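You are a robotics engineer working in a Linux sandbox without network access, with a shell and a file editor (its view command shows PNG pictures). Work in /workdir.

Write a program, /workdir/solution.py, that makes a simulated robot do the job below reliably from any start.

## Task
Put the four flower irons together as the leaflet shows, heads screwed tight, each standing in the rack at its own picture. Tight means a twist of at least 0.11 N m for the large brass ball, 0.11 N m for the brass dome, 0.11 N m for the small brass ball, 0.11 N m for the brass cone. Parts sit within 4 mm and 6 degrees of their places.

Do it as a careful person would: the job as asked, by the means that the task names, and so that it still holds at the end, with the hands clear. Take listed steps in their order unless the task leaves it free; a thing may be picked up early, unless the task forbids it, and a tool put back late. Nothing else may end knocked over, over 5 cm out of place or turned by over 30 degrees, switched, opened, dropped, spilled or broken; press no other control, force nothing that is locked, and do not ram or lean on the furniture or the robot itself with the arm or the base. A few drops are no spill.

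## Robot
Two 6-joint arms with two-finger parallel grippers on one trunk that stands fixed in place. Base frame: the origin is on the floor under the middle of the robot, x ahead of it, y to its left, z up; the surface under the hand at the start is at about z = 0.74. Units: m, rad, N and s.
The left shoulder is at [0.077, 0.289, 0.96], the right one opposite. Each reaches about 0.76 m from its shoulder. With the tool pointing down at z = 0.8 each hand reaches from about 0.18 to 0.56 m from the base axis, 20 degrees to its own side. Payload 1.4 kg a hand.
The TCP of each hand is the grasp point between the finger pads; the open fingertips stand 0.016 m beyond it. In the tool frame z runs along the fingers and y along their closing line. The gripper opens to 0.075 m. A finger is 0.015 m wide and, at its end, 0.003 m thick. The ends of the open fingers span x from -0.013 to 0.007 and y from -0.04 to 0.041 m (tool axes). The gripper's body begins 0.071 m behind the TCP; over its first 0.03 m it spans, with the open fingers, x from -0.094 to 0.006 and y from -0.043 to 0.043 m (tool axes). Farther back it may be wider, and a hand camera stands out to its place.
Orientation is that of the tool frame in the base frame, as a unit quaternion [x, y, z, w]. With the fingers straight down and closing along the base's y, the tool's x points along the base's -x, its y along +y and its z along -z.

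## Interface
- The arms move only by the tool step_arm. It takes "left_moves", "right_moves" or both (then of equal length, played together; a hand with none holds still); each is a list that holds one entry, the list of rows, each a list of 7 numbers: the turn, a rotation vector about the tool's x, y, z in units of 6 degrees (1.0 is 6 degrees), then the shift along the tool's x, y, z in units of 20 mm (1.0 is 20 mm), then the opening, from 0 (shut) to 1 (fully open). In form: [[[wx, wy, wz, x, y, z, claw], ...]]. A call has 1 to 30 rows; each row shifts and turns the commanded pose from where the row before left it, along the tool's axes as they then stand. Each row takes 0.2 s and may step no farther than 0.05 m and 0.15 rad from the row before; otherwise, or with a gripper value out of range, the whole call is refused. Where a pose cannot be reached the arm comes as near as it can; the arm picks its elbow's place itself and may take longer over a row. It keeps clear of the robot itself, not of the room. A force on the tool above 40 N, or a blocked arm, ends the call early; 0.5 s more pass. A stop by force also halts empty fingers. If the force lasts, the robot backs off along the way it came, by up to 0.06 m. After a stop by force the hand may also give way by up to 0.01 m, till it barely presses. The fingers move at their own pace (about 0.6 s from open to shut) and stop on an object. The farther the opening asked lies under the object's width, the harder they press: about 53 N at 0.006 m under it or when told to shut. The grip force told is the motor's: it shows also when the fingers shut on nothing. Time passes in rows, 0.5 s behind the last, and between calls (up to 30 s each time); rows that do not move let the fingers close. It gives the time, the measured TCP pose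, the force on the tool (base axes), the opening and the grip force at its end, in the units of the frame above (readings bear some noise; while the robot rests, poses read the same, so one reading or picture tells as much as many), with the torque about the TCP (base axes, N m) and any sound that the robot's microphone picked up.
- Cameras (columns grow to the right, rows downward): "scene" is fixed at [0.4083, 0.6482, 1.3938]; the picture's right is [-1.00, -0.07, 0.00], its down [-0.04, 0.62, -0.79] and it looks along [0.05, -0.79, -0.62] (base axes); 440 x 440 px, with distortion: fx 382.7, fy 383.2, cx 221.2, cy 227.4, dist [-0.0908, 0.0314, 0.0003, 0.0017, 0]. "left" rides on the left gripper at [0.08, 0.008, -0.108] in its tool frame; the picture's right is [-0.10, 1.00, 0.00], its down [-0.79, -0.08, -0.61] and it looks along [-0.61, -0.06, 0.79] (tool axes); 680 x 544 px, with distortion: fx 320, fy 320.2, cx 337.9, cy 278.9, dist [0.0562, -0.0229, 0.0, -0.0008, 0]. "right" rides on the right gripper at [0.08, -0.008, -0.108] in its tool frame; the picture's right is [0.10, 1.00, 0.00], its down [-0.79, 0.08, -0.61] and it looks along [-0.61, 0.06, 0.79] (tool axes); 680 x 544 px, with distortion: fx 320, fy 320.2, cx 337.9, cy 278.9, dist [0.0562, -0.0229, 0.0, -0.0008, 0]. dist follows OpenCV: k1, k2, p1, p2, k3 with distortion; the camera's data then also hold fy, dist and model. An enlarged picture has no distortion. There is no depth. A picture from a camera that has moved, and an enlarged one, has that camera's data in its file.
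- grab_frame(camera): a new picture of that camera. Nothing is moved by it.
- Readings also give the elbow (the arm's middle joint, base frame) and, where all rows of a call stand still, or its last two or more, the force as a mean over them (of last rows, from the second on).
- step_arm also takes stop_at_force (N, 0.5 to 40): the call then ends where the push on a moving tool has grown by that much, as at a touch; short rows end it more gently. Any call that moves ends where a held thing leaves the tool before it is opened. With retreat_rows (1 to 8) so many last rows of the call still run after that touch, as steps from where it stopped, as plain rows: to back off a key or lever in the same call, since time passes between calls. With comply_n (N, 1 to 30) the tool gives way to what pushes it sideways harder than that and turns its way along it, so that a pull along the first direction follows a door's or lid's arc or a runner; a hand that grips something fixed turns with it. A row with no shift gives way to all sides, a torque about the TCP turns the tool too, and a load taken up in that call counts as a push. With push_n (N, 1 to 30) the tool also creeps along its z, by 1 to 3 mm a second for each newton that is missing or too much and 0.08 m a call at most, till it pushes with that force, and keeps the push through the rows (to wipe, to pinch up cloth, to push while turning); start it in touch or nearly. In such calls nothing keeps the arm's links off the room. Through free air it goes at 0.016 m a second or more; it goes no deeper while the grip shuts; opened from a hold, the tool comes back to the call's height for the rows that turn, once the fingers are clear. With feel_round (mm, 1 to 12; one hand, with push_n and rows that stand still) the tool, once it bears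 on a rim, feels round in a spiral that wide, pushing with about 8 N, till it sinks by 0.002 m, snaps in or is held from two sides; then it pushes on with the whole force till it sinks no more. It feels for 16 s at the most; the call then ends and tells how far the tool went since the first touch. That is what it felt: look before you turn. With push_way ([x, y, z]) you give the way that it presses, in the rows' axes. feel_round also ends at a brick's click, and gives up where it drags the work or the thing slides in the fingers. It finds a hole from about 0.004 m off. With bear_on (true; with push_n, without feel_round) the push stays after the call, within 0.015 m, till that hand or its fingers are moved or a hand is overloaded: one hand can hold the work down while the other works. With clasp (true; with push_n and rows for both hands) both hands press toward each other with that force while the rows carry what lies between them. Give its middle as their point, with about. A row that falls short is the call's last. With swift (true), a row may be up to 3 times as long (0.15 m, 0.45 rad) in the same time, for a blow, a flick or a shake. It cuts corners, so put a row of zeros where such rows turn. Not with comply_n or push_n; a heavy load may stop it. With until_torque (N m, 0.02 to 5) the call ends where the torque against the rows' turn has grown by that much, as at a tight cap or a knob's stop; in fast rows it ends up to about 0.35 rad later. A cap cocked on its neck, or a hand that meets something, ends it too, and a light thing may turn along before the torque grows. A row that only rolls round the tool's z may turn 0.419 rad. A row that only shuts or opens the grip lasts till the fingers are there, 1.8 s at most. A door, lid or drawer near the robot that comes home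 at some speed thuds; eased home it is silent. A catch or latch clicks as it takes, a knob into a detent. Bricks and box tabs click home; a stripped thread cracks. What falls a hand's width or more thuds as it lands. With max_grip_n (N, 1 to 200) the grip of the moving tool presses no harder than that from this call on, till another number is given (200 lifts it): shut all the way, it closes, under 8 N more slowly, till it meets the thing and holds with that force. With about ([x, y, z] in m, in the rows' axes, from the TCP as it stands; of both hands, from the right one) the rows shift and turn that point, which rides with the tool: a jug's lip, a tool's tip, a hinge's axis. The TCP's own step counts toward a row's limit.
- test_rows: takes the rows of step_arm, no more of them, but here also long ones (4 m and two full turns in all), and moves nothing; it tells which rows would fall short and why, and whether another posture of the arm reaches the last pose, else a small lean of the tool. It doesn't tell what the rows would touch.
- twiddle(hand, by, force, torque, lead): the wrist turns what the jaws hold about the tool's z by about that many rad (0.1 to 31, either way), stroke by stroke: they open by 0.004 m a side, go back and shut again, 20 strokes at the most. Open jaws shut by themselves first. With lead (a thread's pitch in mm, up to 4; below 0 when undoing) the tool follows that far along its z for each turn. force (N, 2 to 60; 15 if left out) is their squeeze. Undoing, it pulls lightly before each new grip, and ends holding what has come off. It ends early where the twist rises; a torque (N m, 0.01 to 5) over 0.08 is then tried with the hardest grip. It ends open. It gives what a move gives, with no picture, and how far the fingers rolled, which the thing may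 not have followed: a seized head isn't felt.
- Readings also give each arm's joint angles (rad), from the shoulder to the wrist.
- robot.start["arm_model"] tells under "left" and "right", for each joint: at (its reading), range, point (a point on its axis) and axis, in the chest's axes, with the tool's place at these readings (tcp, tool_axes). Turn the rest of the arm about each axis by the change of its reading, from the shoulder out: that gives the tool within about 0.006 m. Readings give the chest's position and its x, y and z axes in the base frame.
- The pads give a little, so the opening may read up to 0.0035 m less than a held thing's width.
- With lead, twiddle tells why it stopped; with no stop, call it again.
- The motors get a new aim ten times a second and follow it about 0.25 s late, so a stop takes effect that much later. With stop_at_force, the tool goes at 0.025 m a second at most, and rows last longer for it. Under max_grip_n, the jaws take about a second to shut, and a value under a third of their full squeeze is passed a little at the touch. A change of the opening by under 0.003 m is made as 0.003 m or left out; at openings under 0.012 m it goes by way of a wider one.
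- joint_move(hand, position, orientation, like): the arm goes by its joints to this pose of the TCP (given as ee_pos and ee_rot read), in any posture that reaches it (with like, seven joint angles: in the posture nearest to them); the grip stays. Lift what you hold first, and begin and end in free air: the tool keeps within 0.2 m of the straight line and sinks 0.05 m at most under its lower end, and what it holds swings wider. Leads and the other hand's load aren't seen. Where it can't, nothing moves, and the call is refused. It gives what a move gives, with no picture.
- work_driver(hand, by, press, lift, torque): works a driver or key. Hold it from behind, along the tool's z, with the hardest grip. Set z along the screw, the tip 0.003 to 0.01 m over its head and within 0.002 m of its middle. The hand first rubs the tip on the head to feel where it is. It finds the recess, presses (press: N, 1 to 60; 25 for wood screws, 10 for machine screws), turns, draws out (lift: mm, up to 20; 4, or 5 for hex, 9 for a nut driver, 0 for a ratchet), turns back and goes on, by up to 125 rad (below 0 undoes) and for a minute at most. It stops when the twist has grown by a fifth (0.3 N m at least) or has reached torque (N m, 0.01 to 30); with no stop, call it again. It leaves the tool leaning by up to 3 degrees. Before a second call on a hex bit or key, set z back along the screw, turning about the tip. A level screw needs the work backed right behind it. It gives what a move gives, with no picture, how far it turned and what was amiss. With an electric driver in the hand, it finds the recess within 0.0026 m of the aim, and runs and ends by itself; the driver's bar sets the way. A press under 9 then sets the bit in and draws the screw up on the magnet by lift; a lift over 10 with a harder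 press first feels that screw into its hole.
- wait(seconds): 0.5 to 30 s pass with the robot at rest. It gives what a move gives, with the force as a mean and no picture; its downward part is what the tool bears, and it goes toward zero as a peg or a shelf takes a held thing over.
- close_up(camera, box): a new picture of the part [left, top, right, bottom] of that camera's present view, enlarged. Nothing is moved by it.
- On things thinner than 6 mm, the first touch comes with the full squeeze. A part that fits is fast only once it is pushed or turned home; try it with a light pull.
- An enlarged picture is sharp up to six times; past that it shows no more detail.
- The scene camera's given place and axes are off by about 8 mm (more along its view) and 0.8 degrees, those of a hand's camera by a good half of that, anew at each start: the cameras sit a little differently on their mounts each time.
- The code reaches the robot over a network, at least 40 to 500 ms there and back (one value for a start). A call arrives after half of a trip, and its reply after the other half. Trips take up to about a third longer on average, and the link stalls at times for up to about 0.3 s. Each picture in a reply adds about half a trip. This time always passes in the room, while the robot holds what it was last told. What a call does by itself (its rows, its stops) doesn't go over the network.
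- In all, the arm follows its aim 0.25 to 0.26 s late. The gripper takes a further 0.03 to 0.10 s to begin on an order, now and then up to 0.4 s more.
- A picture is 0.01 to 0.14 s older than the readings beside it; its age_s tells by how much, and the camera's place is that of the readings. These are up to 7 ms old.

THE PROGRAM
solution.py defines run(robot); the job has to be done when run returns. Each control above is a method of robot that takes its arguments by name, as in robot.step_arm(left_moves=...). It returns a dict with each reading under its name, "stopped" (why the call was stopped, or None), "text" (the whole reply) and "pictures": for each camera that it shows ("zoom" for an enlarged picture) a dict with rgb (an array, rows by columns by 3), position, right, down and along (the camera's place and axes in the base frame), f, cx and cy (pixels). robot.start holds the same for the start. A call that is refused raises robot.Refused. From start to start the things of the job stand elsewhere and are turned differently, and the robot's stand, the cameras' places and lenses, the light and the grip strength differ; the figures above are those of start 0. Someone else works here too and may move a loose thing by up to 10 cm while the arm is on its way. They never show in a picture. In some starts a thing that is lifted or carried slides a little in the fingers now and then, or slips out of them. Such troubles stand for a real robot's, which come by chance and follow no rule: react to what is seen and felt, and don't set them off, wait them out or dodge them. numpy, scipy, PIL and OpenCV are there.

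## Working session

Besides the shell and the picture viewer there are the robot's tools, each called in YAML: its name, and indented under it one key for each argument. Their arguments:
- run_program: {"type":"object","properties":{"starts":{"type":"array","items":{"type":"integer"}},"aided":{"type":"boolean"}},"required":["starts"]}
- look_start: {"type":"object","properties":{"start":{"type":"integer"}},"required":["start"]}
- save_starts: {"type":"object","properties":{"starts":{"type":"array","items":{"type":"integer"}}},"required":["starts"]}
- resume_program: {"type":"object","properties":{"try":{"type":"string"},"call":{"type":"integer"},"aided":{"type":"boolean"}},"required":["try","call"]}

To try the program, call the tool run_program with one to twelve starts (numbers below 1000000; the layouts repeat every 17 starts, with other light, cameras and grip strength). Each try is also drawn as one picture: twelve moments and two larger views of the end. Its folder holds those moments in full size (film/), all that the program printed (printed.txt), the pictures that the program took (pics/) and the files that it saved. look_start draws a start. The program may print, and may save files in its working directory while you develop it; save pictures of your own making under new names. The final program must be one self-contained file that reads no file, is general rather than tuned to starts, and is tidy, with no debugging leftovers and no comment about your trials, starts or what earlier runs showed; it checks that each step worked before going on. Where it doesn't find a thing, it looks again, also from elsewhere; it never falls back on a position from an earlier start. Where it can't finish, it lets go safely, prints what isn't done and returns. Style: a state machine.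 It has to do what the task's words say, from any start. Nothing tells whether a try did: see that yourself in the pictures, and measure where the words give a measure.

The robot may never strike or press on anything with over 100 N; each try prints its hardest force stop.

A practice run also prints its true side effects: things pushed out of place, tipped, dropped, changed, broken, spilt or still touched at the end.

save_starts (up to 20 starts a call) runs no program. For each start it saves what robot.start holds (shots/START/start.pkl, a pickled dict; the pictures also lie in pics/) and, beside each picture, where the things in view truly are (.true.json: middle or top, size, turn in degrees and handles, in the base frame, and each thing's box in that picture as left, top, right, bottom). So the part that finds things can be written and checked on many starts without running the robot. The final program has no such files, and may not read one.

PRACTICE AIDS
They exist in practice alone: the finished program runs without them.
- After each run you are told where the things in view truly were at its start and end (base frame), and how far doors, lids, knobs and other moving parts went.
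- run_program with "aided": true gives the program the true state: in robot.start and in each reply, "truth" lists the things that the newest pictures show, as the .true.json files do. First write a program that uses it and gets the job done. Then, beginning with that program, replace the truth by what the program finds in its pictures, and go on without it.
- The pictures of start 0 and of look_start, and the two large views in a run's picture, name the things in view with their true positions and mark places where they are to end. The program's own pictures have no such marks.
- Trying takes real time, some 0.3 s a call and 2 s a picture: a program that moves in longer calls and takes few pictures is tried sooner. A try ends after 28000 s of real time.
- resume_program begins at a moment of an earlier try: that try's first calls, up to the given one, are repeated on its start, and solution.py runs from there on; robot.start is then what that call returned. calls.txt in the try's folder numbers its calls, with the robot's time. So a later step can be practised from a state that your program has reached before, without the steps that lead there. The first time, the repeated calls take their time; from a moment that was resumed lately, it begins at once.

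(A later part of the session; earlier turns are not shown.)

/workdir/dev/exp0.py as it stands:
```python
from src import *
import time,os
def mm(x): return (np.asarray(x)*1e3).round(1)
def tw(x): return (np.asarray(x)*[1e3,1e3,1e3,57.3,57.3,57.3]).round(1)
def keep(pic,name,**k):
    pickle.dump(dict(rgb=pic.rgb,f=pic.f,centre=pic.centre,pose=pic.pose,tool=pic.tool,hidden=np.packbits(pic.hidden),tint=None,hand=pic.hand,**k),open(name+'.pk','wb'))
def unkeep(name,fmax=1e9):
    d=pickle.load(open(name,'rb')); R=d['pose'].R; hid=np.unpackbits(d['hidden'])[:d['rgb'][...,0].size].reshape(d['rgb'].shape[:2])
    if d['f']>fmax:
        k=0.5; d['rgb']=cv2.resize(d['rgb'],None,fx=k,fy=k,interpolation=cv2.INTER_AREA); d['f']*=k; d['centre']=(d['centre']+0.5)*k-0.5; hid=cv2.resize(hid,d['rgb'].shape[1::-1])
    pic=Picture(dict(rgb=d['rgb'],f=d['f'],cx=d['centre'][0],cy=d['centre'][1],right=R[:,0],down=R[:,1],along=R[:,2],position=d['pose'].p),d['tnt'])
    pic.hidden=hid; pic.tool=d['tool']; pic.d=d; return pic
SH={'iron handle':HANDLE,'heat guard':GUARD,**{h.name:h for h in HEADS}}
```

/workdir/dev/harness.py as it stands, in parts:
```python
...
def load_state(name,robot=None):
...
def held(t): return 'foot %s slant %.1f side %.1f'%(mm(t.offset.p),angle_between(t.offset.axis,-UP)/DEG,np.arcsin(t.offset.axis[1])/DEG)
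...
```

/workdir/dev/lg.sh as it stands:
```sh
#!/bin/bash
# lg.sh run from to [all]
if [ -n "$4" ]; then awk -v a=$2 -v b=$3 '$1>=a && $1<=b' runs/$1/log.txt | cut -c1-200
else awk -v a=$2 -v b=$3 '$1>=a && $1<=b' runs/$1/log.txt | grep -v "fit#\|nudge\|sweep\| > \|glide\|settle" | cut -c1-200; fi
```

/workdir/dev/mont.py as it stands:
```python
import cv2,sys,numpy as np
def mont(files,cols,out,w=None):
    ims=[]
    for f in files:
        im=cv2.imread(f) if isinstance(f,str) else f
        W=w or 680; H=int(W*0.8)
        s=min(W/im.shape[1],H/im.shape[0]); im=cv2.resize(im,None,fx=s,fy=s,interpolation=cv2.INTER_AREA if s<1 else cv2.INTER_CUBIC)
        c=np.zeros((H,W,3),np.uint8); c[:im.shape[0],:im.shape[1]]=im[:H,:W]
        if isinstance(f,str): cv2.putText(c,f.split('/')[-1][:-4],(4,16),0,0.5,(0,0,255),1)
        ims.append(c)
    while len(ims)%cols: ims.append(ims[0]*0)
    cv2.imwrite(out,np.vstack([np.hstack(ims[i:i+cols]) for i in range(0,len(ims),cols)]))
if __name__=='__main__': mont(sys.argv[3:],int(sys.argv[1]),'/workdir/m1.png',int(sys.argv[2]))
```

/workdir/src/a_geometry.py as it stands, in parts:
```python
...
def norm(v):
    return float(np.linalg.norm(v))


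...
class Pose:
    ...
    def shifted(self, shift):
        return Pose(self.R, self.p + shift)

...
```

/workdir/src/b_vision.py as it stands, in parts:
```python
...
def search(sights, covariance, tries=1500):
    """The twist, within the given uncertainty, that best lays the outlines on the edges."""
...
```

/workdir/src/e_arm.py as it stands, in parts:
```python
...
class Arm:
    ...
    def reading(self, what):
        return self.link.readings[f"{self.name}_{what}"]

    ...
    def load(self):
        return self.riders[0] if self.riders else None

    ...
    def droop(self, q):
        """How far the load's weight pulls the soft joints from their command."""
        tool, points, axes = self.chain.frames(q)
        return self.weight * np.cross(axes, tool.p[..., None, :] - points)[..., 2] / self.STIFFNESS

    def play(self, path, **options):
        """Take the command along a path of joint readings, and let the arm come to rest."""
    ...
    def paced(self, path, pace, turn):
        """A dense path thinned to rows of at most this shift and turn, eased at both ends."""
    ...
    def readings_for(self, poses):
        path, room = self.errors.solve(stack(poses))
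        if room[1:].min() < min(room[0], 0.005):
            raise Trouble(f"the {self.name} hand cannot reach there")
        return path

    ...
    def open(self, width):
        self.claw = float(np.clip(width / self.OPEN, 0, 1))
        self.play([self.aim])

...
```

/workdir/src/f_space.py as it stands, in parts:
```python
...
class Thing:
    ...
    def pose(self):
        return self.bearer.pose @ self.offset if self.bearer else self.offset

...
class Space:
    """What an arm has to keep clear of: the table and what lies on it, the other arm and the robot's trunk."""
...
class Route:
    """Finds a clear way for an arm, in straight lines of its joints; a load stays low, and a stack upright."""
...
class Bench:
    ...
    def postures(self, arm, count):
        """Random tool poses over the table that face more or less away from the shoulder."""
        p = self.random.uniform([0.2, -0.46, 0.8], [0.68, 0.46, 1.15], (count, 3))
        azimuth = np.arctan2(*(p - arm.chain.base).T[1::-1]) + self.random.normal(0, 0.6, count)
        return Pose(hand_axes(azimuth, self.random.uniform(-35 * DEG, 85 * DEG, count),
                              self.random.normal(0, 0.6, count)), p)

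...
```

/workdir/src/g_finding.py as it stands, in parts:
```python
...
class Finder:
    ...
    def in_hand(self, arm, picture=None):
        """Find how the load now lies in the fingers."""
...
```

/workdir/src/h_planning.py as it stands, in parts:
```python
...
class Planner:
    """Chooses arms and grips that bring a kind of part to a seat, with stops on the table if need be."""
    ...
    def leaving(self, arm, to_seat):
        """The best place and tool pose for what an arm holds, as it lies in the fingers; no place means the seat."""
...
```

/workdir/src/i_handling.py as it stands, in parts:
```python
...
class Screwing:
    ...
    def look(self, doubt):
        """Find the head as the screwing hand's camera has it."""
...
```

```bash
cd /workdir; echo 57; dev/lg.sh 039_start57 429 560 | grep -v "CHECK [hbls]" | cut -c1-190 | head -50; echo 52;  dev/lg.sh 039_start52 281 360 | grep -v "CHECK [hbls]" | cut -c1-190 | head -40
```

```text
57
 429  624.3 DRILL drop guard for the large brass ball at [454.9 -48.  931.9] tilt 0
 430  625.3   # step_arm ['heard: thud']
 430  625.3 TROUBLE drill: dropped [('place', 166), ('mount', 122), ('travel', 250)]
 430  625.3 STATE recover | guard for the large brass ball | real 700
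 432  627.7    shut l 30 got 45.8 F [-1.9  1.3 -1.5] T [-0.03 -0.03 -0.01] w 0.0
 433  628.8 STATE inspect | guard for the large brass ball | real 702
 450  650.8 STATE survey | guard for the large brass ball | real 726
 464  670.9 gauge [ 6.7 -1.3  0.   0.   0.   0.6]
 464  670.9 CHECK guard mid [507.1 103.6 868.8] tilt 0 head 0 err [ 0.4 -1.  -0.2] true tilt 0 yaw 165.0
 464  670.9 CHECK guard mid [505.2 173.6 868.8] tilt 0 head 0 err [ 0.2 -1.  -0.2] true tilt 0 yaw 22.0
 464  670.9 CHECK guard mid [509.   33.7 868.8] tilt 0 head 0 err [-0.4 -1.  -0.2] true tilt 0 yaw 128.0
 464  670.9 CHECK guard mid [367.1 -59.  750.3] tilt 102 head 15 err [-0.2  0.8  1.3] true tilt 103 yaw 110.0
 464  670.9 STATE choose | guard for the large brass ball | real 751
 464  670.9   plan guard for the large brass ball right cost 16.0 guard mid [367.1 -59.  750.3] tilt 102 head 15 tool [375.  -56.8 758.5] tilt 2 az -165 place None
 464  670.9 STATE pick | guard for the large brass ball | real 760
 473  691.9    shut r 30 got 30.6 F [-1.2 -1.9 -0.6] T [-0.01  0.04 -0.02] w 10.4
 475  694.6    in hand foot [24.1  0.6  6.7] slant 100.1 side -0.9
 475  694.6 STATE place | guard for the large brass ball | real 781
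 475  694.6   leaving right cost 12.5 guard mid [365.5 -58.4 770.2] tilt 103 head 15 tool [ 285.2 -147.   759.2] tilt 4 az -92 place [ 285.  -171.5  754.1]
 476  701.5   # step_arm ['stopped in row 9 (right hand): the held thing left the tool; the commanded pose is now the measured one']
 476  701.5 STATE recover | guard for the large brass ball | real 791
 480  705.0    shut r 30 got 18.7 F [ 0.7  1.3 -0.2] T [ 0.    0.05 -0.03] w 0.0
 481  706.2 STATE inspect | guard for the large brass ball | real 794
 500  732.8 STATE survey | guard for the large brass ball | real 820
 505  743.5 gauge [ 6.7 -1.3  0.   0.   0.   0.6]
 505  743.5 CHECK guard mid [507.1 103.6 868.8] tilt 0 head 0 err [ 0.4 -1.  -0.2] true tilt 0 yaw 165.0
 505  743.5 CHECK guard mid [505.2 173.6 868.8] tilt 0 head 0 err [ 0.2 -1.  -0.2] true tilt 0 yaw 22.0
 505  743.5 CHECK guard mid [509.   33.7 868.8] tilt 0 head 0 err [-0.4 -1.  -0.2] true tilt 0 yaw 128.0
 505  743.5 CHECK guard mid [ 319.6 -102.7  755.6] tilt 1 head -150 err [ 0.9  1.5 -1.4] true tilt 0 yaw 99.0
 505  743.5 STATE choose | guard for the large brass ball | real 829
 505  743.5   plan guard for the large brass ball left cost 1.7 guard mid [ 319.6 -102.7  755.6] tilt 1 head -150 tool [ 318.  -100.1  766.2] tilt 50 az -60 place None
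 505  743.5 STATE pick | guard for the large brass ball | real 830
 508  749.3 TROUBLE the guard is no longer where it lay [('pick', 140)]
 508  749.3 STATE recover | guard for the large brass ball | real 834
 510  751.8 STATE inspect | guard for the large brass ball | real 835
 528  773.3 STATE survey | guard for the large brass ball | real 860
 533  785.3 gauge [ 6.7 -1.3  0.   0.   0.   0.6]
 533  785.3 CHECK guard mid [507.1 103.6 868.8] tilt 0 head 0 err [ 0.4 -1.  -0.2] true tilt 0 yaw 165.0
 533  785.3 CHECK guard mid [505.2 173.6 868.8] tilt 0 head 0 err [ 0.2 -1.  -0.2] true tilt 0 yaw 22.0
 533  785.3 CHECK guard mid [509.   33.7 868.8] tilt 0 head 0 err [-0.4 -1.  -0.2] true tilt 0 yaw 128.0
 533  785.3 CHECK guard mid [ 319.4 -102.7  754.9] tilt 1 head -148 err [ 0.7  1.5 -2.1] true tilt 0 yaw 99.0
 533  785.3 STATE choose | guard for the large brass ball | real 870
 533  785.3   plan guard for the large brass ball left cost 1.7 guard mid [ 319.4 -102.7  754.9] tilt 1 head -148 tool [318.1 -99.9 765.5] tilt 50 az -67 place None
 533  785.3 STATE pick | guard for the large brass ball | real 870
 536  790.7 TROUBLE the guard is no longer where it lay [('pick', 140)]
 536  790.7 STATE recover | guard for the large brass ball | real 875
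 536  790.7 stopped
 536  790.7 END real 875
52
 281  448.8 DRILL drop guard for the large brass ball at [446.5 138.9 921.5] tilt 0
 282  450.0   # step_arm ['heard: thud']
 282  450.0 TROUBLE drill: dropped [('place', 166), ('mount', 122), ('travel', 250)]
 282  450.0 STATE recover | guard for the large brass ball | real 478
 284  452.9    shut l 30 got 31.8 F [ 0.  -0.6 -0.8] T [-0.01  0.    0.01] w 0.0
 285  454.1 STATE inspect | guard for the large brass ball | real 480
 313  484.5 STATE survey | guard for the large brass ball | real 517
 317  494.2 gauge [-7.8 -0.9  0.   0.   0.  -0. ]
 317  494.2 CHECK guard mid [415.5  82.9 756.1] tilt 0 head 153 err [ 0.3  0.8 -0.9] true tilt 0 yaw -153.0
 317  494.2 CHECK guard mid [ 698.7 -129.   756.5] tilt 0 head -51 err [ 1.5 -1.1 -0.5] true tilt 0 yaw 109.0
 317  494.2 CHECK guard mid [600.5 -75.5 756.3] tilt 0 head -61 err [ 1.2 -0.6 -0.7] true tilt 0 yaw 16.0
 317  494.2 CHECK guard mid [425.  111.8 750.5] tilt 103 head -126 err [ 0.8 -0.3  1.5] true tilt 103 yaw -8.0
 317  494.2 STATE choose | guard for the large brass ball | real 526
 317  494.2   plan guard for the large brass ball left cost 2.0 guard mid [415.5  82.9 756.1] tilt 0 head 153 tool [414.7  84.8 767.6] tilt 30 az -67 place None
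 317  494.2 STATE pick | guard for the large brass ball | real 528
 325  508.6    shut l 30 got 26.5 F [ 1.6 -0.5 -0.1] T [-0.01 -0.03 -0.02] w 10.9
 327  511.2    in hand foot [10.9  0.1 24.6] slant 29.7 side 0.1
 327  511.2 STATE place | guard for the large brass ball | real 541
 327  511.2   leaving left cost 1.3 guard mid [413.8  81.7 778.2] tilt 1 head -12 tool [426.5 227.1 878.6] tilt 30 az -23 place None
 329  516.0    in hand foot [10.8  0.1 24.7] slant 29.6 side -0.0
 331  520.4    in hand foot [10.9  0.2 24.7] slant 29.6 side -0.0
 332  520.4   MEASURE [-2.6 -1.4 18.6] sd [0.1 0.1 0.1] tilt [-0.  -0.3] true mid-axis [-2. -1.] z 927.0 tilt 0 base tilt 0
 334  523.3    in hand foot [10.9  0.1 24.7] slant 29.7 side 0.1
 335  523.3   MEASURE [ 0.6  0.4 10.1] sd [0.1 0.1 0.1] tilt [-0.1 -0.2] true mid-axis [1. 0.] z 918.0 tilt 0 base tilt 0
 337  526.5    in hand foot [10.8  0.1 24.8] slant 29.7 side 0.1
 338  526.5   MEASURE [ 0.3  0.5 -7.8] sd [0.1 0.1 0.1] tilt [ 0.  -0.3] true mid-axis [0. 1.] z 901.0 tilt 0 base tilt 0
 345  535.8   MEASURE [ -0.3   0.5 -39.1] sd [0.1 0.1 0.1] tilt [ 0.1 -0.3] true mid-axis [0. 1.] z 869.0 tilt 0 base tilt 0
 345  535.8 STATE choose | guard for the large brass ball | real 573
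 347  543.2   plan guard for the brass dome right cost 2.0 guard mid [600.5 -75.5 756.3] tilt 0 head -61 tool [598.5 -77.9 767. ] tilt 50 az 49 place None
 347  543.2 STATE pick | guard for the brass dome | real 578
 354  556.0    shut r 30 got 28.4 F [-2.5 -0.1  0.7] T [ 0.01 -0.03  0.01] w 10.9
 356  558.8    in hand foot [17.9  0.2 21.4] slant 49.2 side -0.1
 356  558.8 STATE place | guard for the brass dome | real 590
 356  558.8   leaving right cost 1.5 guard mid [596.9 -76.8 772.5] tilt 0 head -28 tool [473.2 170.5 879.3] tilt 49 az 52 place None
 358  564.5    in hand foot [18.1  0.1 20.9] slant 49.9 side -0.1
 360  568.1    in hand foot [18.1  0.1 21.2] slant 49.7 side 0.0
```

```bash
cd /workdir; dev/lg.sh 039_start57 505 508 a | grep "fit#\|sweep"; dev/lg.sh 039_start57 533 536 a | grep "fit#\|sweep"; f=$(dev/lg.sh 039_start57 507 508 a | grep -o "fit#[0-9]*" | cut -c5- | while read n; do printf "runs/039_start57/f%04d.jpg " $n; done); g=$(dev/lg.sh 039_start55 554 556 a | grep -o "fit#[0-9]*" | cut -c5- | while read n; do printf "runs/039_start55/f%04d.jpg " $n; done);  h=$(dev/lg.sh 039_start57 473 475 a | grep -o "fit#[0-9]*" | cut -c5- | while read n; do printf "runs/039_start57/f%04d.jpg " $n; done); python3 dev/mont.py 3 500 $f $g $h
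```

```text
 505  743.5    sweep r 1 to [ 292.8 -359.2  989.5] miss [-2.7 -0.9  0.4  0.2  0.1 -0.2]
 507  749.3    sweep l 2 to [310.  -81.9 796.5] miss [-2.4 -0.3 -2.1  0.1  0.  -0.3]
 508  749.3     fit#365 l guard sup 0.98 seen 0.51 [-1.5 -1.8  1.5 -0.   0.8  0. ]
 508  749.3     fit#366 l guard sup 0.98 seen 0.48 [  6.5 -14.3  -3.8   0.3   0.2   0. ]
 508  749.3     fit#367 l guard sup 0.38 seen 0.75 [-1.5  3.8  2.2  0.1 -1.1 -0.7]
 508  749.3     fit#368 l guard sup 0.40 seen 1.00 [ 0.5  0.1  1.1 -0.3  0.9  0.7]
 508  749.3     fit#369 l guard sup 0.98 seen 0.48 [ 2.4  2.4 -3.9  0.4  0.2  0. ]
 533  785.3    sweep r 1 to [ 289.5 -359.6  988.2] miss [ 0.6 -0.4  1.8  0.1 -0.1  0.1]
 535  790.7    sweep l 1 to [311.4 -79.7 796.1] miss [-1.2 -1.1 -2.3  0.2  0.  -0.2]
 536  790.7     fit#382 l guard sup 0.99 seen 0.46 [-0.8 -2.4  2.   0.   1.   0. ]
 536  790.7     fit#383 l guard sup 0.99 seen 0.46 [  5.5 -15.4  -4.    0.3   0.4   0. ]
 536  790.7     fit#384 l guard sup 0.00 seen 0.00 [0. 0. 0. 0. 0. 0.]
 536  790.7     fit#385 l guard sup 0.00 seen 0.00 [0. 0. 0. 0. 0. 0.]
 536  790.7     fit#386 l guard sup 0.99 seen 0.46 [-2.8  8.6 -4.1  0.3  0.4  0. ]
```

View /workdir/m1.png

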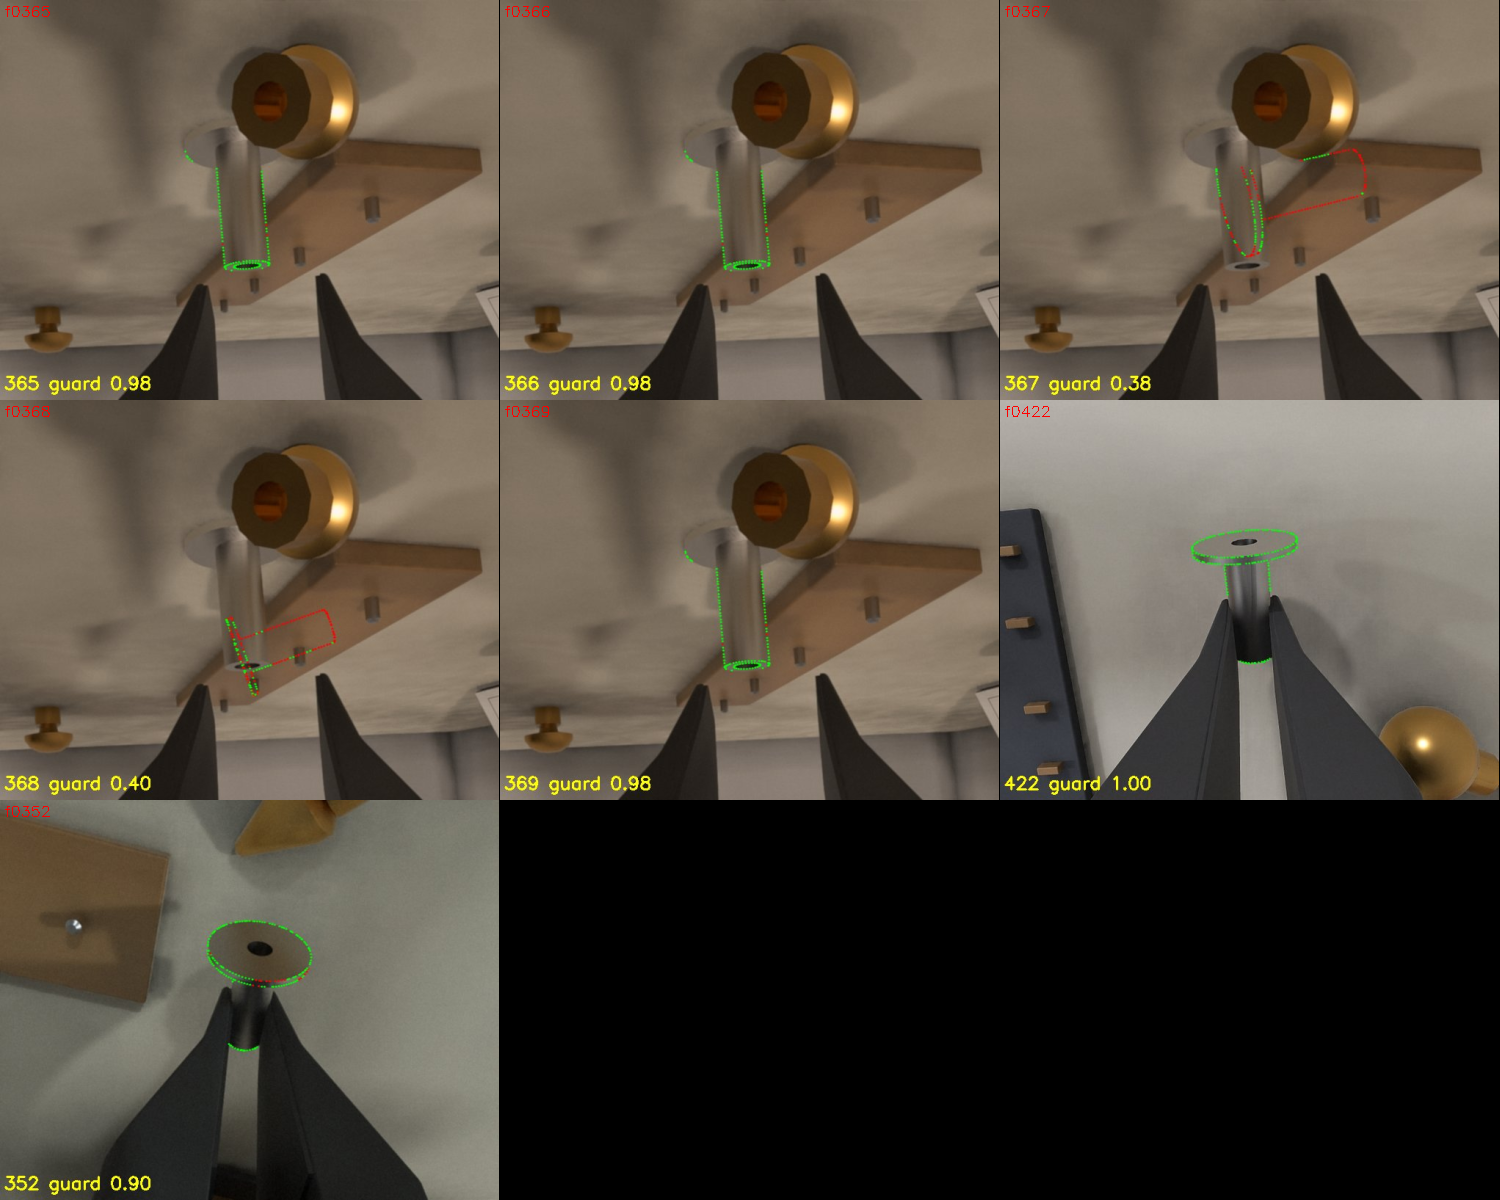

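```bash
cd /workdir; cat > /tmp/sl.py <<'EOF'
import glob,re,numpy as np,collections
S={'guard':25,'large brass ball':26.57,'brass dome':19.3,'small brass ball':19.87,'brass cone':17,'handle':60}
rows=[]
for f in sorted(glob.glob('/workdir/runs/03[3-9]_*/log.txt')):
    cur=None; last=None
    for l in open(f):
        m=re.search(r'in hand foot \[([^\]]*)\] slant ([\d.]+)',l)
        if m:
            last=(np.array(m.group(1).split(),float),float(m.group(2)))
            if cur: cur['h'].append(last)
        m=re.search(r'leaving \w+ cost [\d.]+ (.*?) mid .* tilt (\d+) head',l)
        if m and last:
            cur=dict(f=f.split('/')[-2],n=l.split()[0],name=m.group(1),tilt=int(m.group(2)),h=[last],slip=False,step=step); rows.append(cur)
        if 'left the tool' in l and cur: cur['slip']=True
        m=re.search(r'STATE (\w+) \| (.*?) \|',l)
        if m: step=m.group(2); cur=None
def depth(r,k):
    p,s=r['h'][k]; return p[2]-S[r['name']]*np.cos(np.radians(s))
g=collections.defaultdict(list)
for r in rows:
    if r['name']=='handle' : 
        if r['slip']: print('SLIP',r)
        continue
    d=depth(r,0); g[(r['name'],int(d>7.5))].append((d,depth(r,-1)-d,r['h'][-1][1]-r['h'][0][1],r['slip']))
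    if r['slip']: print('SLIP',r['f'],r['n'],r['name'],'depth %.1f'%d,r['h'][0],'tilt',r['tilt'])
for k in sorted(g):
    a=np.array(g[k],float); print(k,len(a),'depth %.1f..%.1f'%(a[:,0].min(),a[:,0].max()),'drift mean %.2f max %.2f'%(a[:,1].mean(),np.abs(a[:,1]).max()),'slips',int(a[:,3].sum()))
print(sum(r['name']=='handle' for r in rows))
EOF
python3 /tmp/sl.py
```

```text
SLIP 035_start29 274 guard depth 2.3 (array([17.5,  0.2, 21.5]), 40.0) tilt 1
SLIP 036_start28 1036 brass cone depth 9.1 (array([-16. ,  -0.1,  12.2]), 79.4) tilt 110
SLIP 039_start55 556 guard depth 10.4 (array([24.3, -0. , 14.8]), 79.9) tilt 104
SLIP 039_start57 475 guard depth 11.1 (array([24.1,  0.6,  6.7]), 100.1) tilt 103
('brass cone', 0) 4 depth 5.7..7.1 drift mean -0.29 max 0.50 slips 0
('brass cone', 1) 9 depth 7.8..12.2 drift mean 0.12 max 1.04 slips 1
('brass dome', 0) 11 depth 0.3..5.9 drift mean 0.37 max 0.95 slips 0
('brass dome', 1) 4 depth 8.2..11.2 drift mean 0.00 max 0.33 slips 0
('guard', 0) 77 depth 0.3..6.8 drift mean 0.07 max 8.70 slips 1
('guard', 1) 8 depth 9.1..12.1 drift mean 0.16 max 0.72 slips 2
('large brass ball', 0) 10 depth -0.9..7.4 drift mean 0.16 max 1.25 slips 0
('large brass ball', 1) 8 depth 7.8..10.3 drift mean -0.09 max 0.70 slips 0
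('small brass ball', 0) 5 depth 6.0..7.5 drift mean 0.20 max 0.37 slips 0
('small brass ball', 1) 11 depth 7.6..11.8 drift mean 0.12 max 0.63 slips 0
155
```

```bash
cd /workdir; ls runs/039_start55/*.pkl | tail -4; cat > solution.py <<'EOF'
import sys; sys.path.insert(0,'/workdir/dev')
from harness import *
def run(robot):
    job,d=load_state('/workdir/runs/039_start55/s0556_place.pkl',robot); ST['job']=job
    arm=job.carrier; b=job.bench
    move=job.planner.leaving(arm,True); tool=move.tool.shifted(UP*(job.planner.seat.depth+Planner.HOVER))
    corners=Route(Space(b,arm),arm.readings_for([arm.pose,tool])[1],b.postures(arm,150)).corners()
    cs=np.r_[[arm.aim],corners+arm.droop(corners)]
    path=np.concatenate([arm.paced(np.linspace(a,c,40),0.025,0.10) for a,c in zip(cs,cs[1:])])
    print(len(cs),len(path))
    try:
        for k in range(0,len(path),2):
            arm.play(path[k:k+2]); F=job.finder.in_hand(arm)
            print(k,mm(arm.pose.p),held(arm.load),'sup %.2f'%F.support,'w %.2f'%(arm.width*1e3),arm.reading('gripper_force'),arm.reading('force'),'low %.1f'%(1e3*arm.load.pose.at(GUARD.skin)[:,2].min()))
    except Trouble as e: print(k,e,mm(arm.pose.p)); arm.look()
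EOF
```

```text
runs/039_start55/s0540_place.pkl
runs/039_start55/s0546_choose.pkl
runs/039_start55/s0556_place.pkl
runs/039_start55/s0557_recover.pkl
```

resume_program:
  try: "039_start55"
  call: 556
  aided: true

```text
start 55: the program ran to its end; ended at 901 s after 4 calls; force stops 0; side effects: none; picture: runs/040_start55/film.png
truly, at the start (base frame, m): iron rack middle [0.561, 0.019, 0.764], turned -89.0 degrees; iron handle middle [0.379, 0.311, 0.757], turned -90.0 degrees; heat guard middle [0.481, 0.16, 0.757], turned 179.0 degrees; iron handle middle [0.379, 0.256, 0.757], turned -90.0 degrees; heat guard middle [0.276, 0.232, 0.757], turned 79.0 degrees; iron handle middle [0.379, 0.204, 0.757], turned -90.0 degrees; heat guard middle [0.34, -0.104, 0.757], turned -177.0 degrees; iron handle middle [0.379, 0.149, 0.757], turned -90.0 degrees; heat guard middle [0.295, -0.28, 0.757], turned 15.0 degrees; large brass ball middle [0.528, 0.243, 0.754], turned -31.0 degrees; brass dome middle [0.488, -0.107, 0.754], turned -41.0 degrees; small brass ball middle [0.421, 0.035, 0.749], turned -95.0 degrees; brass cone middle [0.572, -0.291, 0.749], turned -57.0 degrees; handle rest middle [0.358, 0.23, 0.745], turned -90.0 degrees; peg board middle [0.418, -0.11, 0.748], turned -90.0 degrees; stem sleeve middle [0.314, 0.45, 0.759], turned -90.0 degrees
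truly, at the end (base frame, m): iron rack middle [0.561, 0.019, 0.764], turned -89.0 degrees; iron handle middle [0.563, -0.086, 0.822], turned -128.0 degrees; heat guard middle [0.562, -0.086, 0.869], turned 178.0 degrees; iron handle middle [0.562, -0.016, 0.822], turned -115.0 degrees; heat guard middle [0.483, 0.295, 0.757], turned 140.0 degrees; iron handle middle [0.56, 0.054, 0.822], turned -111.0 degrees; heat guard middle [0.558, 0.124, 0.869], turned -148.0 degrees; iron handle middle [0.558, 0.124, 0.822], turned -83.0 degrees; large brass ball middle [0.528, 0.243, 0.754], turned -31.0 degrees; brass dome middle [0.488, -0.107, 0.754], turned -41.0 degrees; small brass ball middle [0.421, 0.035, 0.749], turned -95.0 degrees; brass cone middle [0.572, -0.291, 0.749], turned -57.0 degrees; handle rest middle [0.358, 0.23, 0.745], turned -90.0 degrees; leaf sprig middle [0.459, 0.505, 0.746], turned -90.0 degrees; stem sleeve middle [0.314, 0.45, 0.759], turned -90.0 degrees; leaf sprig middle [0.525, 0.505, 0.746], turned -90.0 degrees
3 27
0 [460.9 286.9 788.1] foot [24.3  0.  14.7] slant 79.9 side 0.2 sup 0.98 w 10.60 28.5 [1.9, 0.0, 0.0] low 769.4
2 stopped in row 3 (left hand): the held thing left the tool; the commanded pose is now the measured one [464.6 262.2 801.6]
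```

```bash
cd /workdir; dev/lg.sh 039_start53 176 183 a | grep -v " > " | cut -c1-150 | tail -14;  dev/lg.sh 039_start52 1080 1210 | grep "TROUBLE\|CHECK brass cone\|plan"; F() { dev/lg.sh $1 $2 $3 a | grep -o "fit#[0-9]*" | cut -c5- | while read n; do printf "runs/$1/f%04d.jpg " $n; done; }; python3 dev/mont.py 3 500 $(F 039_start53 182 183 | cut -d' ' -f1-4) runs/039_start54/f0137.jpg $(ls runs/039_start52/f*.jpg | tail -1)
```

```text
 178  316.0    in hand foot [94.5 -2.6 17.8] slant 85.1 side 1.5
 178  316.0     fit#111 l rack sup 0.48 seen 0.09 [-1.1 -3.9 -0.1 -0.2  1.1 -0.1]
 179  316.0     fit#112 r handle sup 0.92 seen 0.56 [ 2.4  4.1 -3.3 -0.3  1.8 -0. ]
 179  316.0     fit#113 r rack sup 0.91 seen 0.10 [-0.2  2.1  0.4  0.3 -0.4  0.4]
 179  316.0   MEASURE [ 0.4 -1.6 -3.5] sd [1.4 0.4 1.3] tilt [ 0.1 -0.7] true mid-axis [ 1.5 -0.4] z 855.0 tilt 0 base tilt 0
 180  319.2     nudge l want [-0.3  1.3 12.5  0.   0.   0. ] got [-0.4  1.5  2.8  0.5  0.7 -0. ] F [ 2.3 -1.4 -1.4]
 181  321.3     nudge l want [  0.    0.  -12.5   0.    0.    0. ] got [ 0.2  0.5 -5.3 -0.2 -0.3  0.1] F [-1.1  0.7  0.7]
 182  321.3     fit#114 l handle sup 0.94 seen 0.74 [ 0.2 -0.  -0.  -0.1 -0.4 -0. ]
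 182  321.3    in hand foot [94.5 -2.3 18.5] slant 84.7 side 1.3
 182  321.3     fit#115 l rack sup 0.44 seen 0.09 [-0.9 -3.4 -0.  -0.3  1.5  0.1]
 183  321.3     fit#116 r handle sup 0.94 seen 0.52 [ 1.6  3.5 -3.4 -0.3  1.9  0. ]
 183  321.3     fit#117 r rack sup 0.94 seen 0.09 [0.3 2.  0.1 0.  0.  0. ]
 183  321.3 TROUBLE the cameras do not see the handle at its seat [('place', 166), ('mount', 125), ('lead_in', 92), ('measure', 365)]
 183  321.3 STATE recover | handle for the small brass ball | real 288
1081 1901.8 TROUBLE drill: dropped [('place', 166), ('mount', 122), ('travel', 250)]
1136 1978.2 CHECK brass cone mid [652.6  50.1 748.9] tilt 110 head -74 err [-1.6 -1.  -0.1] true tilt 110 yaw 22.0
1136 1978.2   plan setting the brass cone on left cost inf brass cone mid [652.6  50.1 748.9] tilt 110 head -74 tool [650.7  56.8 750.4] tilt 90 az -74 place None
1136 1978.2 TROUBLE no grip brings the brass cone to its seat [('pick', 134)]
1172 2023.8 CHECK brass cone mid [653.4  51.4 750.4] tilt 112 head -74 err [-0.8  0.3  1.4] true tilt 110 yaw 22.0
1172 2023.8   plan setting the brass cone on left cost inf brass cone mid [653.4  51.4 750.4] tilt 112 head -74 tool [651.5  58.1 752.1] tilt 88 az -74 place None
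1172 2023.8 TROUBLE no grip brings the brass cone to its seat [('pick', 134)]
1207 2063.5 CHECK brass cone mid [653.4  52.8 750.5] tilt 110 head -74 err [-0.8  1.7  1.5] true tilt 110 yaw 22.0
1207 2063.5   plan setting the brass cone on left cost inf brass cone mid [653.4  52.8 750.5] tilt 110 head -74 tool [651.5  59.5 752. ] tilt 90 az -74 place None
1207 2063.5 TROUBLE no grip brings the brass cone to its seat [('pick', 134)]
```

View /workdir/m1.png

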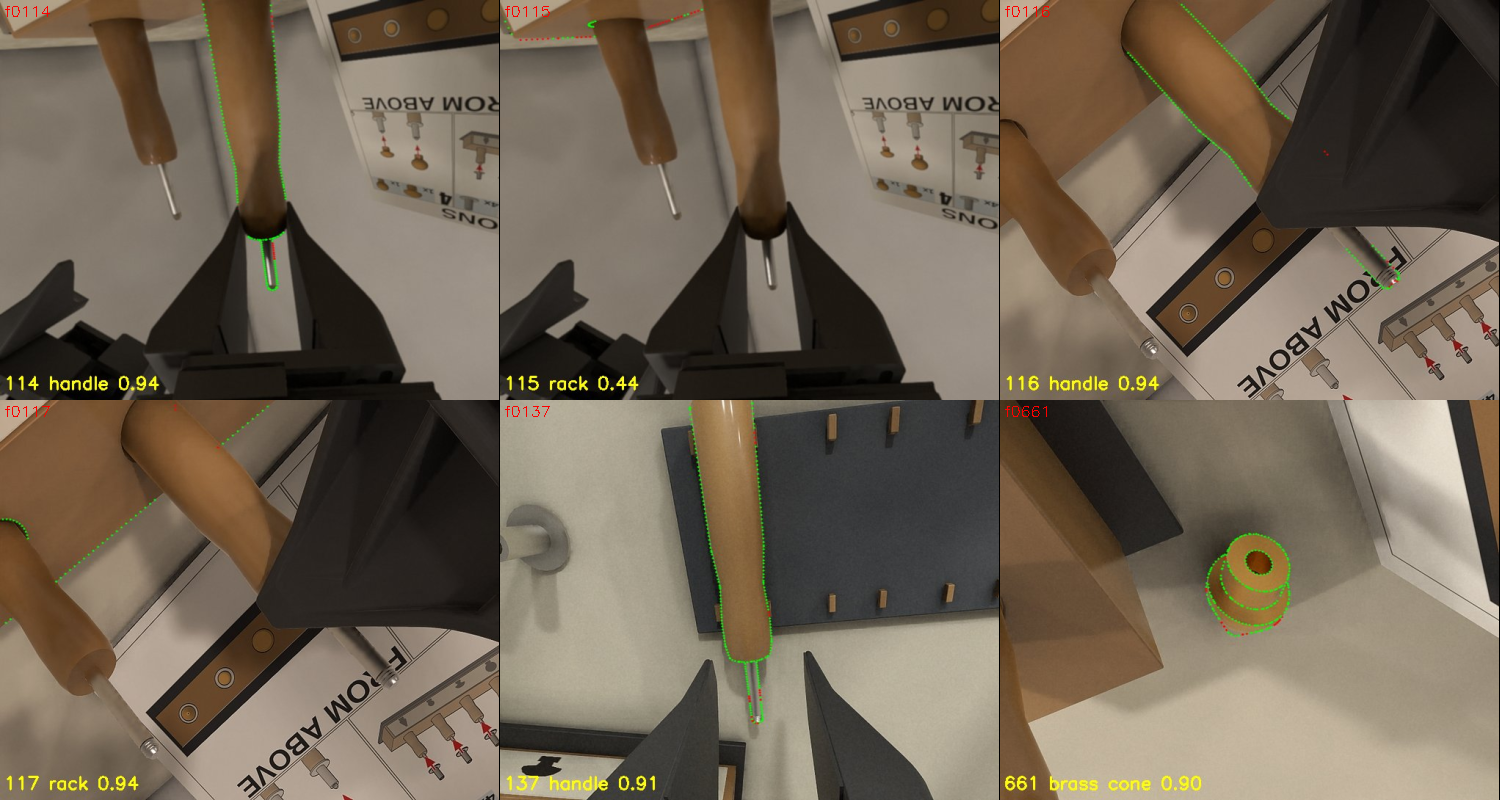

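```bash
cd /workdir; sed -n '/^class Silhouettes/,$p' src/b_vision.py; sed -n '/^def fit(/,/^class Silhouettes/p' src/b_vision.py; grep "TROUBLE\|STATE survey\|CHECK handle" runs/039_start56/log.txt | tail -22 | cut -c1-140
```

```text
class Silhouettes:
    """A round part's outlines from all sides, for trying many poses at once."""

    STEP, POINTS = 6 * DEG, 56

    def __init__(self, shape):
        self.shape, points, normals, own = shape, [], [], []
        for angle in np.arange(0.01, np.pi + self.STEP, self.STEP):
            edge = shape.outline(shape.middle + 0.3 * spin(1, min(angle, np.pi - 0.01)) @ UP, 1 * MM)
            run = np.cumsum(edge.weight)
            edge = edge[np.searchsorted(run, np.linspace(0, 0.999 * run[-1], self.POINTS))]
            points.append(edge.points - shape.middle)
            normals.append(edge.normals)
            own.append(edge.material == shape.material)
        self.points, self.normals, self.own = np.float32(points), np.float32(normals), np.array(own)

    def score(self, picture, middles, axes, blur):
        """The share of the outline that meets edges, with the part's middle and axis placed so."""
        middles, axes = picture.pose.local(middles), axes @ picture.pose.R
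        cosine = -(unit(middles) * axes).sum(-1)
        side = np.rint(np.arccos(np.clip(cosine, -1, 1)) / self.STEP).astype(int)
        toward = unit(-unit(middles) - cosine[:, None] * axes + 1e-9)
        frame = np.float32(np.stack([toward, np.cross(axes, toward), axes], 1))
        local, normal = self.points[side] @ frame + np.float32(middles[:, None]), self.normals[side] @ frame
        uv = local[..., :2] / local[..., 2:] * picture.f + picture.centre
        col, row = np.moveaxis(np.clip(uv + 0.5, 0, picture.size - 1).astype(int), -1, 0)
        layer = np.rint(np.arctan2(normal[..., 1], normal[..., 0]) * BINS / 2 / np.pi).astype(int) % BINS
        gaps = np.where(self.own[side], picture.field(self.shape.material)[layer, row, col],
                        picture.field("any")[layer, row, col])
        return np.exp(-0.5 * (np.arange(256) / blur) ** 2)[gaps].mean(1)

    def scan(self, picture, tilt, allowed, count):
        """The likeliest poses of the part at rest with its middle on allowed pixels, as (score, pose)."""
        shape, found = self.shape, []
        places = picture.on_level(np.argwhere(allowed)[:, ::-1], TABLE_Z)
        scale = picture.f / np.median(np.linalg.norm(places - picture.pose.p, axis=1))
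        stride = max(2, round(scale * (0.02 * shape.length + 0.8 * MM)))
        rise = 4 * MM + shape.middle[2] * np.cos(tilt) - shape.lowest(tilt)
        middles = picture.on_level(np.argwhere(allowed[::stride, ::stride])[:, ::-1] * stride, TABLE_Z + rise)
        bearings = np.linspace(0, 2 * np.pi, 1 + int(np.sin(tilt) * (14 + 400 * shape.length)), endpoint=False)
        axes = spin(2, bearings) @ spin(1, tilt) @ UP
        scores = np.array([np.concatenate([self.score(picture, part, axis + 0 * part, 0.8 + 0.5 * stride)
                                           for part in np.array_split(middles, 1 + len(middles) // 4000)])
                           for axis in axes])
        for _ in range(count if len(middles) else 0):
            turn, spot = np.unravel_index(scores.argmax(), scores.shape)
            found.append((scores[turn, spot], along(middles[spot] - axes[turn] * shape.middle[2], axes[turn])))
            scores[np.ix_(axes @ axes[turn] > 0.7, np.linalg.norm(middles - middles[spot], axis=1) < 0.015)] = 0
        return found
def fit(shape, guess, covariance, pictures, in_front=(), tries=1500):
    """Fit a shape to pictures from a guess (its covariance about the shape's middle), which stays if none fits."""
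    centre = Pose(p=shape.middle)
    prior = pose = guess @ centre
    stiffness = np.linalg.inv(covariance + 1e-12 * np.eye(6))

    def look(spacing):
        sights = [Sight(picture, shape, pose @ centre.inv(), pose.p, in_front, spacing) for picture in pictures]
        return [sight for sight in sights if len(sight.edge) >= 8]

    if tries and look(8):
        pose = pose.nudged(search(look(8), covariance, tries))
    result = unseen = Fit(guess, np.zeros((6, 6)), covariance)
    for reach in (6, 5, 4, 3, 3):
        sights = look(4)
        if not sights:
            break
        gap, found = (np.concatenate(part) for part in zip(*(sight.offsets(reach) for sight in sights)))
        slope = np.concatenate([sight.slope for sight in sights])
        weight = np.concatenate([sight.edge.weight for sight in sights])
        twist = np.zeros(6)
        for _ in range(4):
            miss = gap - slope @ twist
            trust = found * weight / (1 + (miss / (0.3 * reach)) ** 2) * min(1, 40 / len(gap))
            information = (slope.T * trust) @ slope / 0.6 ** 2
            pull = (slope.T * trust) @ gap / 0.6 ** 2 - stiffness @ pose.minus(prior)
            twist = np.linalg.solve(information + stiffness, pull)
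        pose = pose.nudged(twist)
        support = weight @ (found & (np.abs(gap - slope @ twist) < 1.5)) / weight.sum()
        result = Fit(pose @ centre.inv(), information, np.linalg.inv(information + stiffness), support,
                     weight.sum() / sum(sight.whole for sight in sights), weight.sum())
    return result if result.support > FAINT else unseen


class Silhouettes:
  41   90.2 STATE survey | set up | real 66
  94  193.6 CHECK handle mid [375.4 105.6 758.4] tilt 91 head 2 err [-0.8 -0.7  1.4] true tilt 90 yaw -90.0
  94  193.6 CHECK handle mid [373.5 268.4 758.7] tilt 91 head 1 err [0.5 0.1 1.7] true tilt 90 yaw -90.0
  94  193.6 CHECK handle mid [374.8 213.4 758.5] tilt 91 head 1 err [0.7 0.  1.5] true tilt 90 yaw -90.0
  94  193.6 CHECK handle mid [376.2 159.6 758.6] tilt 91 head 1 err [ 1.2 -1.7  1.5] true tilt 90 yaw -90.0
 170  347.7 TROUBLE drill: dropped [('place', 166), ('mount', 122), ('travel', 250)]
 188  375.4 STATE survey | handle for the brass dome | real 324
 342  614.4 CHECK handle mid [375.4 105.6 758.4] tilt 91 head 2 err [-0.8 -0.7  1.4] true tilt 90 yaw -90.0
 342  614.4 CHECK handle mid [535.7 -75.  822. ] tilt 0 head 0 err [0.  0.6 0. ] true tilt 0 yaw -132.0
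 342  614.4 CHECK handle mid [541.7  -5.3 822. ] tilt 0 head 0 err [0.3 1.2 0. ] true tilt 0 yaw -107.0
 375  676.1 TROUBLE the part is not to be found [('choose', 122)]
 423  756.6 STATE survey | handle for the brass dome | real 739
 675 1152.8 CHECK handle mid [553.6 134.2 822. ] tilt 0 head 0 err [-0.   0.4  0. ] true tilt 0 yaw -140.0
 675 1152.8 CHECK handle mid [535.7 -75.  822. ] tilt 0 head 0 err [0.  0.6 0. ] true tilt 0 yaw -132.0
 675 1152.8 CHECK handle mid [541.7  -5.3 822. ] tilt 0 head 0 err [0.3 1.2 0. ] true tilt 0 yaw -107.0
 675 1152.8 CHECK handle mid [ 254.5 -327.6  757.9] tilt 91 head 92 err [-280.2 -251.   -64.1] true tilt 1 yaw -132.0
 678 1159.1 TROUBLE the handle is no longer where it lay [('pick', 140)]
 692 1185.3 STATE survey | handle for the brass dome | real 1202
 845 1409.5 CHECK handle mid [553.6 134.2 822. ] tilt 0 head 0 err [-0.   0.4  0. ] true tilt 0 yaw -140.0
 845 1409.5 CHECK handle mid [535.7 -75.  822. ] tilt 0 head 0 err [0.  0.6 0. ] true tilt 0 yaw -132.0
 845 1409.5 CHECK handle mid [541.7  -5.3 822. ] tilt 0 head 0 err [0.3 1.2 0. ] true tilt 0 yaw -107.0
 845 1409.5 TROUBLE the part is not to be found [('choose', 122)]
```

```bash
cd /workdir; cat > /tmp/st.py <<'EOF'
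import glob,re,numpy as np,collections
num=lambda s:np.array(s.split(),float)
allm=[];sup=collections.defaultdict(list)
for f in sorted(glob.glob('/workdir/runs/03[69]_*/log.txt')):
    R=collections.defaultdict(list); prev=[]; free=True
    for l in open(f):
        m=re.search(r'nudge (\w) want \[([^\]]*)\] got \[([^\]]*)\]',l)
        if m:
            w,g=num(m.group(2))[:3],num(m.group(3))[:3]
            if 1<np.linalg.norm(w)<4: R[m.group(1)].append((w@g/(w@w),np.linalg.norm(g-w)))
        m=re.search(r'sweep \w \d+ to \[[^\]]*\] miss \[([^\]]*)\]',l)
        if m: allm.append(np.linalg.norm(num(m.group(1))[:3]))
        m=re.search(r'fit#\d+ \w (.*) sup ([\d.]+)',l)
        if m: prev.append((m.group(1),float(m.group(2)),l.split()[0]))
        if 'in hand' in l:
            n=l.split()[0]; c=[p for p in prev[-2:] if p[2]==n and p[0]==prev[-1][0]]; sup[prev[-1][0]].append(max(p[1] for p in c))
    print(f.split('/')[-2],*['%s n%d gain %.2f err %.1f'%(k,len(v),np.median(np.array(v)[:,0]),np.median(np.array(v)[:,1])) for k,v in sorted(R.items())])
print('sweep miss',np.percentile(allm,[50,99,99.9]),np.sort(allm)[-5:])
for k,v in sup.items(): print(k,len(v),np.percentile(v,[0,1,5,50]))
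EOF
python3 /tmp/st.py; sed -n '/^class Rack/,/def outline/p' src/b_vision.py | head -30
```

```text
036_start18 l n55 gain 0.99 err 1.1 r n35 gain 0.77 err 1.2
036_start23 l n62 gain 0.96 err 1.4 r n44 gain 0.88 err 1.1
036_start24 l n49 gain 0.84 err 1.2 r n44 gain 1.01 err 1.1
036_start25 l n61 gain 0.89 err 1.4 r n47 gain 1.00 err 1.4
036_start26 l n47 gain 0.92 err 1.1 r n68 gain 0.67 err 1.6
036_start27 l n46 gain 1.08 err 1.2 r n38 gain 0.80 err 1.3
036_start28 l n52 gain 0.85 err 1.3 r n71 gain 0.86 err 1.7
036_start31 l n13 gain 0.68 err 1.2 r n7 gain 1.36 err 1.0
039_start51 l n7 gain 1.20 err 2.6
039_start52 l n85 gain 0.70 err 1.5 r n15 gain 1.08 err 1.1
039_start53 l n7 gain 1.11 err 2.5
039_start54 l n4 gain 1.15 err 0.7
039_start55 l n20 gain 0.79 err 1.3 r n2 gain 0.78 err 0.7
039_start56 l n6 gain 0.78 err 1.2
039_start57 l n22 gain 0.77 err 1.6 r n6 gain 0.44 err 1.6
039_start58 l n38 gain 0.73 err 1.2 r n59 gain 0.93 err 1.1
sweep miss [ 3.23419233  9.2238131  11.90103582] [10.23132445 11.86381052 11.94822162 13.06598638 47.92254167]
handle 832 [0.44   0.7131 0.84   0.96  ]
guard 311 [0.76  0.811 0.86  0.95 ]
large brass ball 61 [0.77  0.776 0.79  0.91 ]
brass dome 54 [0.68   0.7171 0.76   0.83  ]
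small brass ball 62 [0.62   0.6261 0.66   0.87  ]
brass cone 50 [0.67   0.6896 0.7145 0.81  ]
class Rack:
    """The rack: x along its row of holes, the pictures on its -y side, z up from the table."""

    HALF, TOP, FLOOR = np.array([0.1448, 0.02985]), 0.048, 0.0125
    PLATE_HALF, PLATE_FOOT, PLATE_TOP = np.array([0.1495, 0.0446]), 0.0021, 0.0074
    HOLES_X, HOLE_RADIUS = (-0.105, -0.035, 0.035, 0.105), 0.01174
    name, material, middle, radius = "rack", "wood", UP * 0.03, 0.15

    @cached_property
    def skin(self):
        faces = []
        for half, top in ((self.HALF, self.TOP), (self.PLATE_HALF, self.PLATE_TOP)):
            low, high = np.r_[-half, 0], np.r_[half, top]
            grid = np.stack(np.meshgrid(*(np.linspace(a, b, 2 + int((b - a) / 0.004)) for a, b in zip(low, high))), -1)
            faces.append(grid[np.isclose(np.abs(grid), high).any(-1)])
        return np.concatenate(faces)

    def covers(self, points, eye, start=1.5 * MM):
        way = unit(eye - points)
        way[np.abs(way) < 1e-9] = 1e-9
        low = (np.r_[-self.HALF, self.PLATE_TOP] + 0.3 * MM - points) / way
        high = (np.r_[self.HALF, self.TOP] - 0.3 * MM - points) / way
        enter, leave = np.minimum(low, high).max(1), np.maximum(low, high).min(1)
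        return (leave > enter) & (leave > start)

    def outline(self, eye, step):
```

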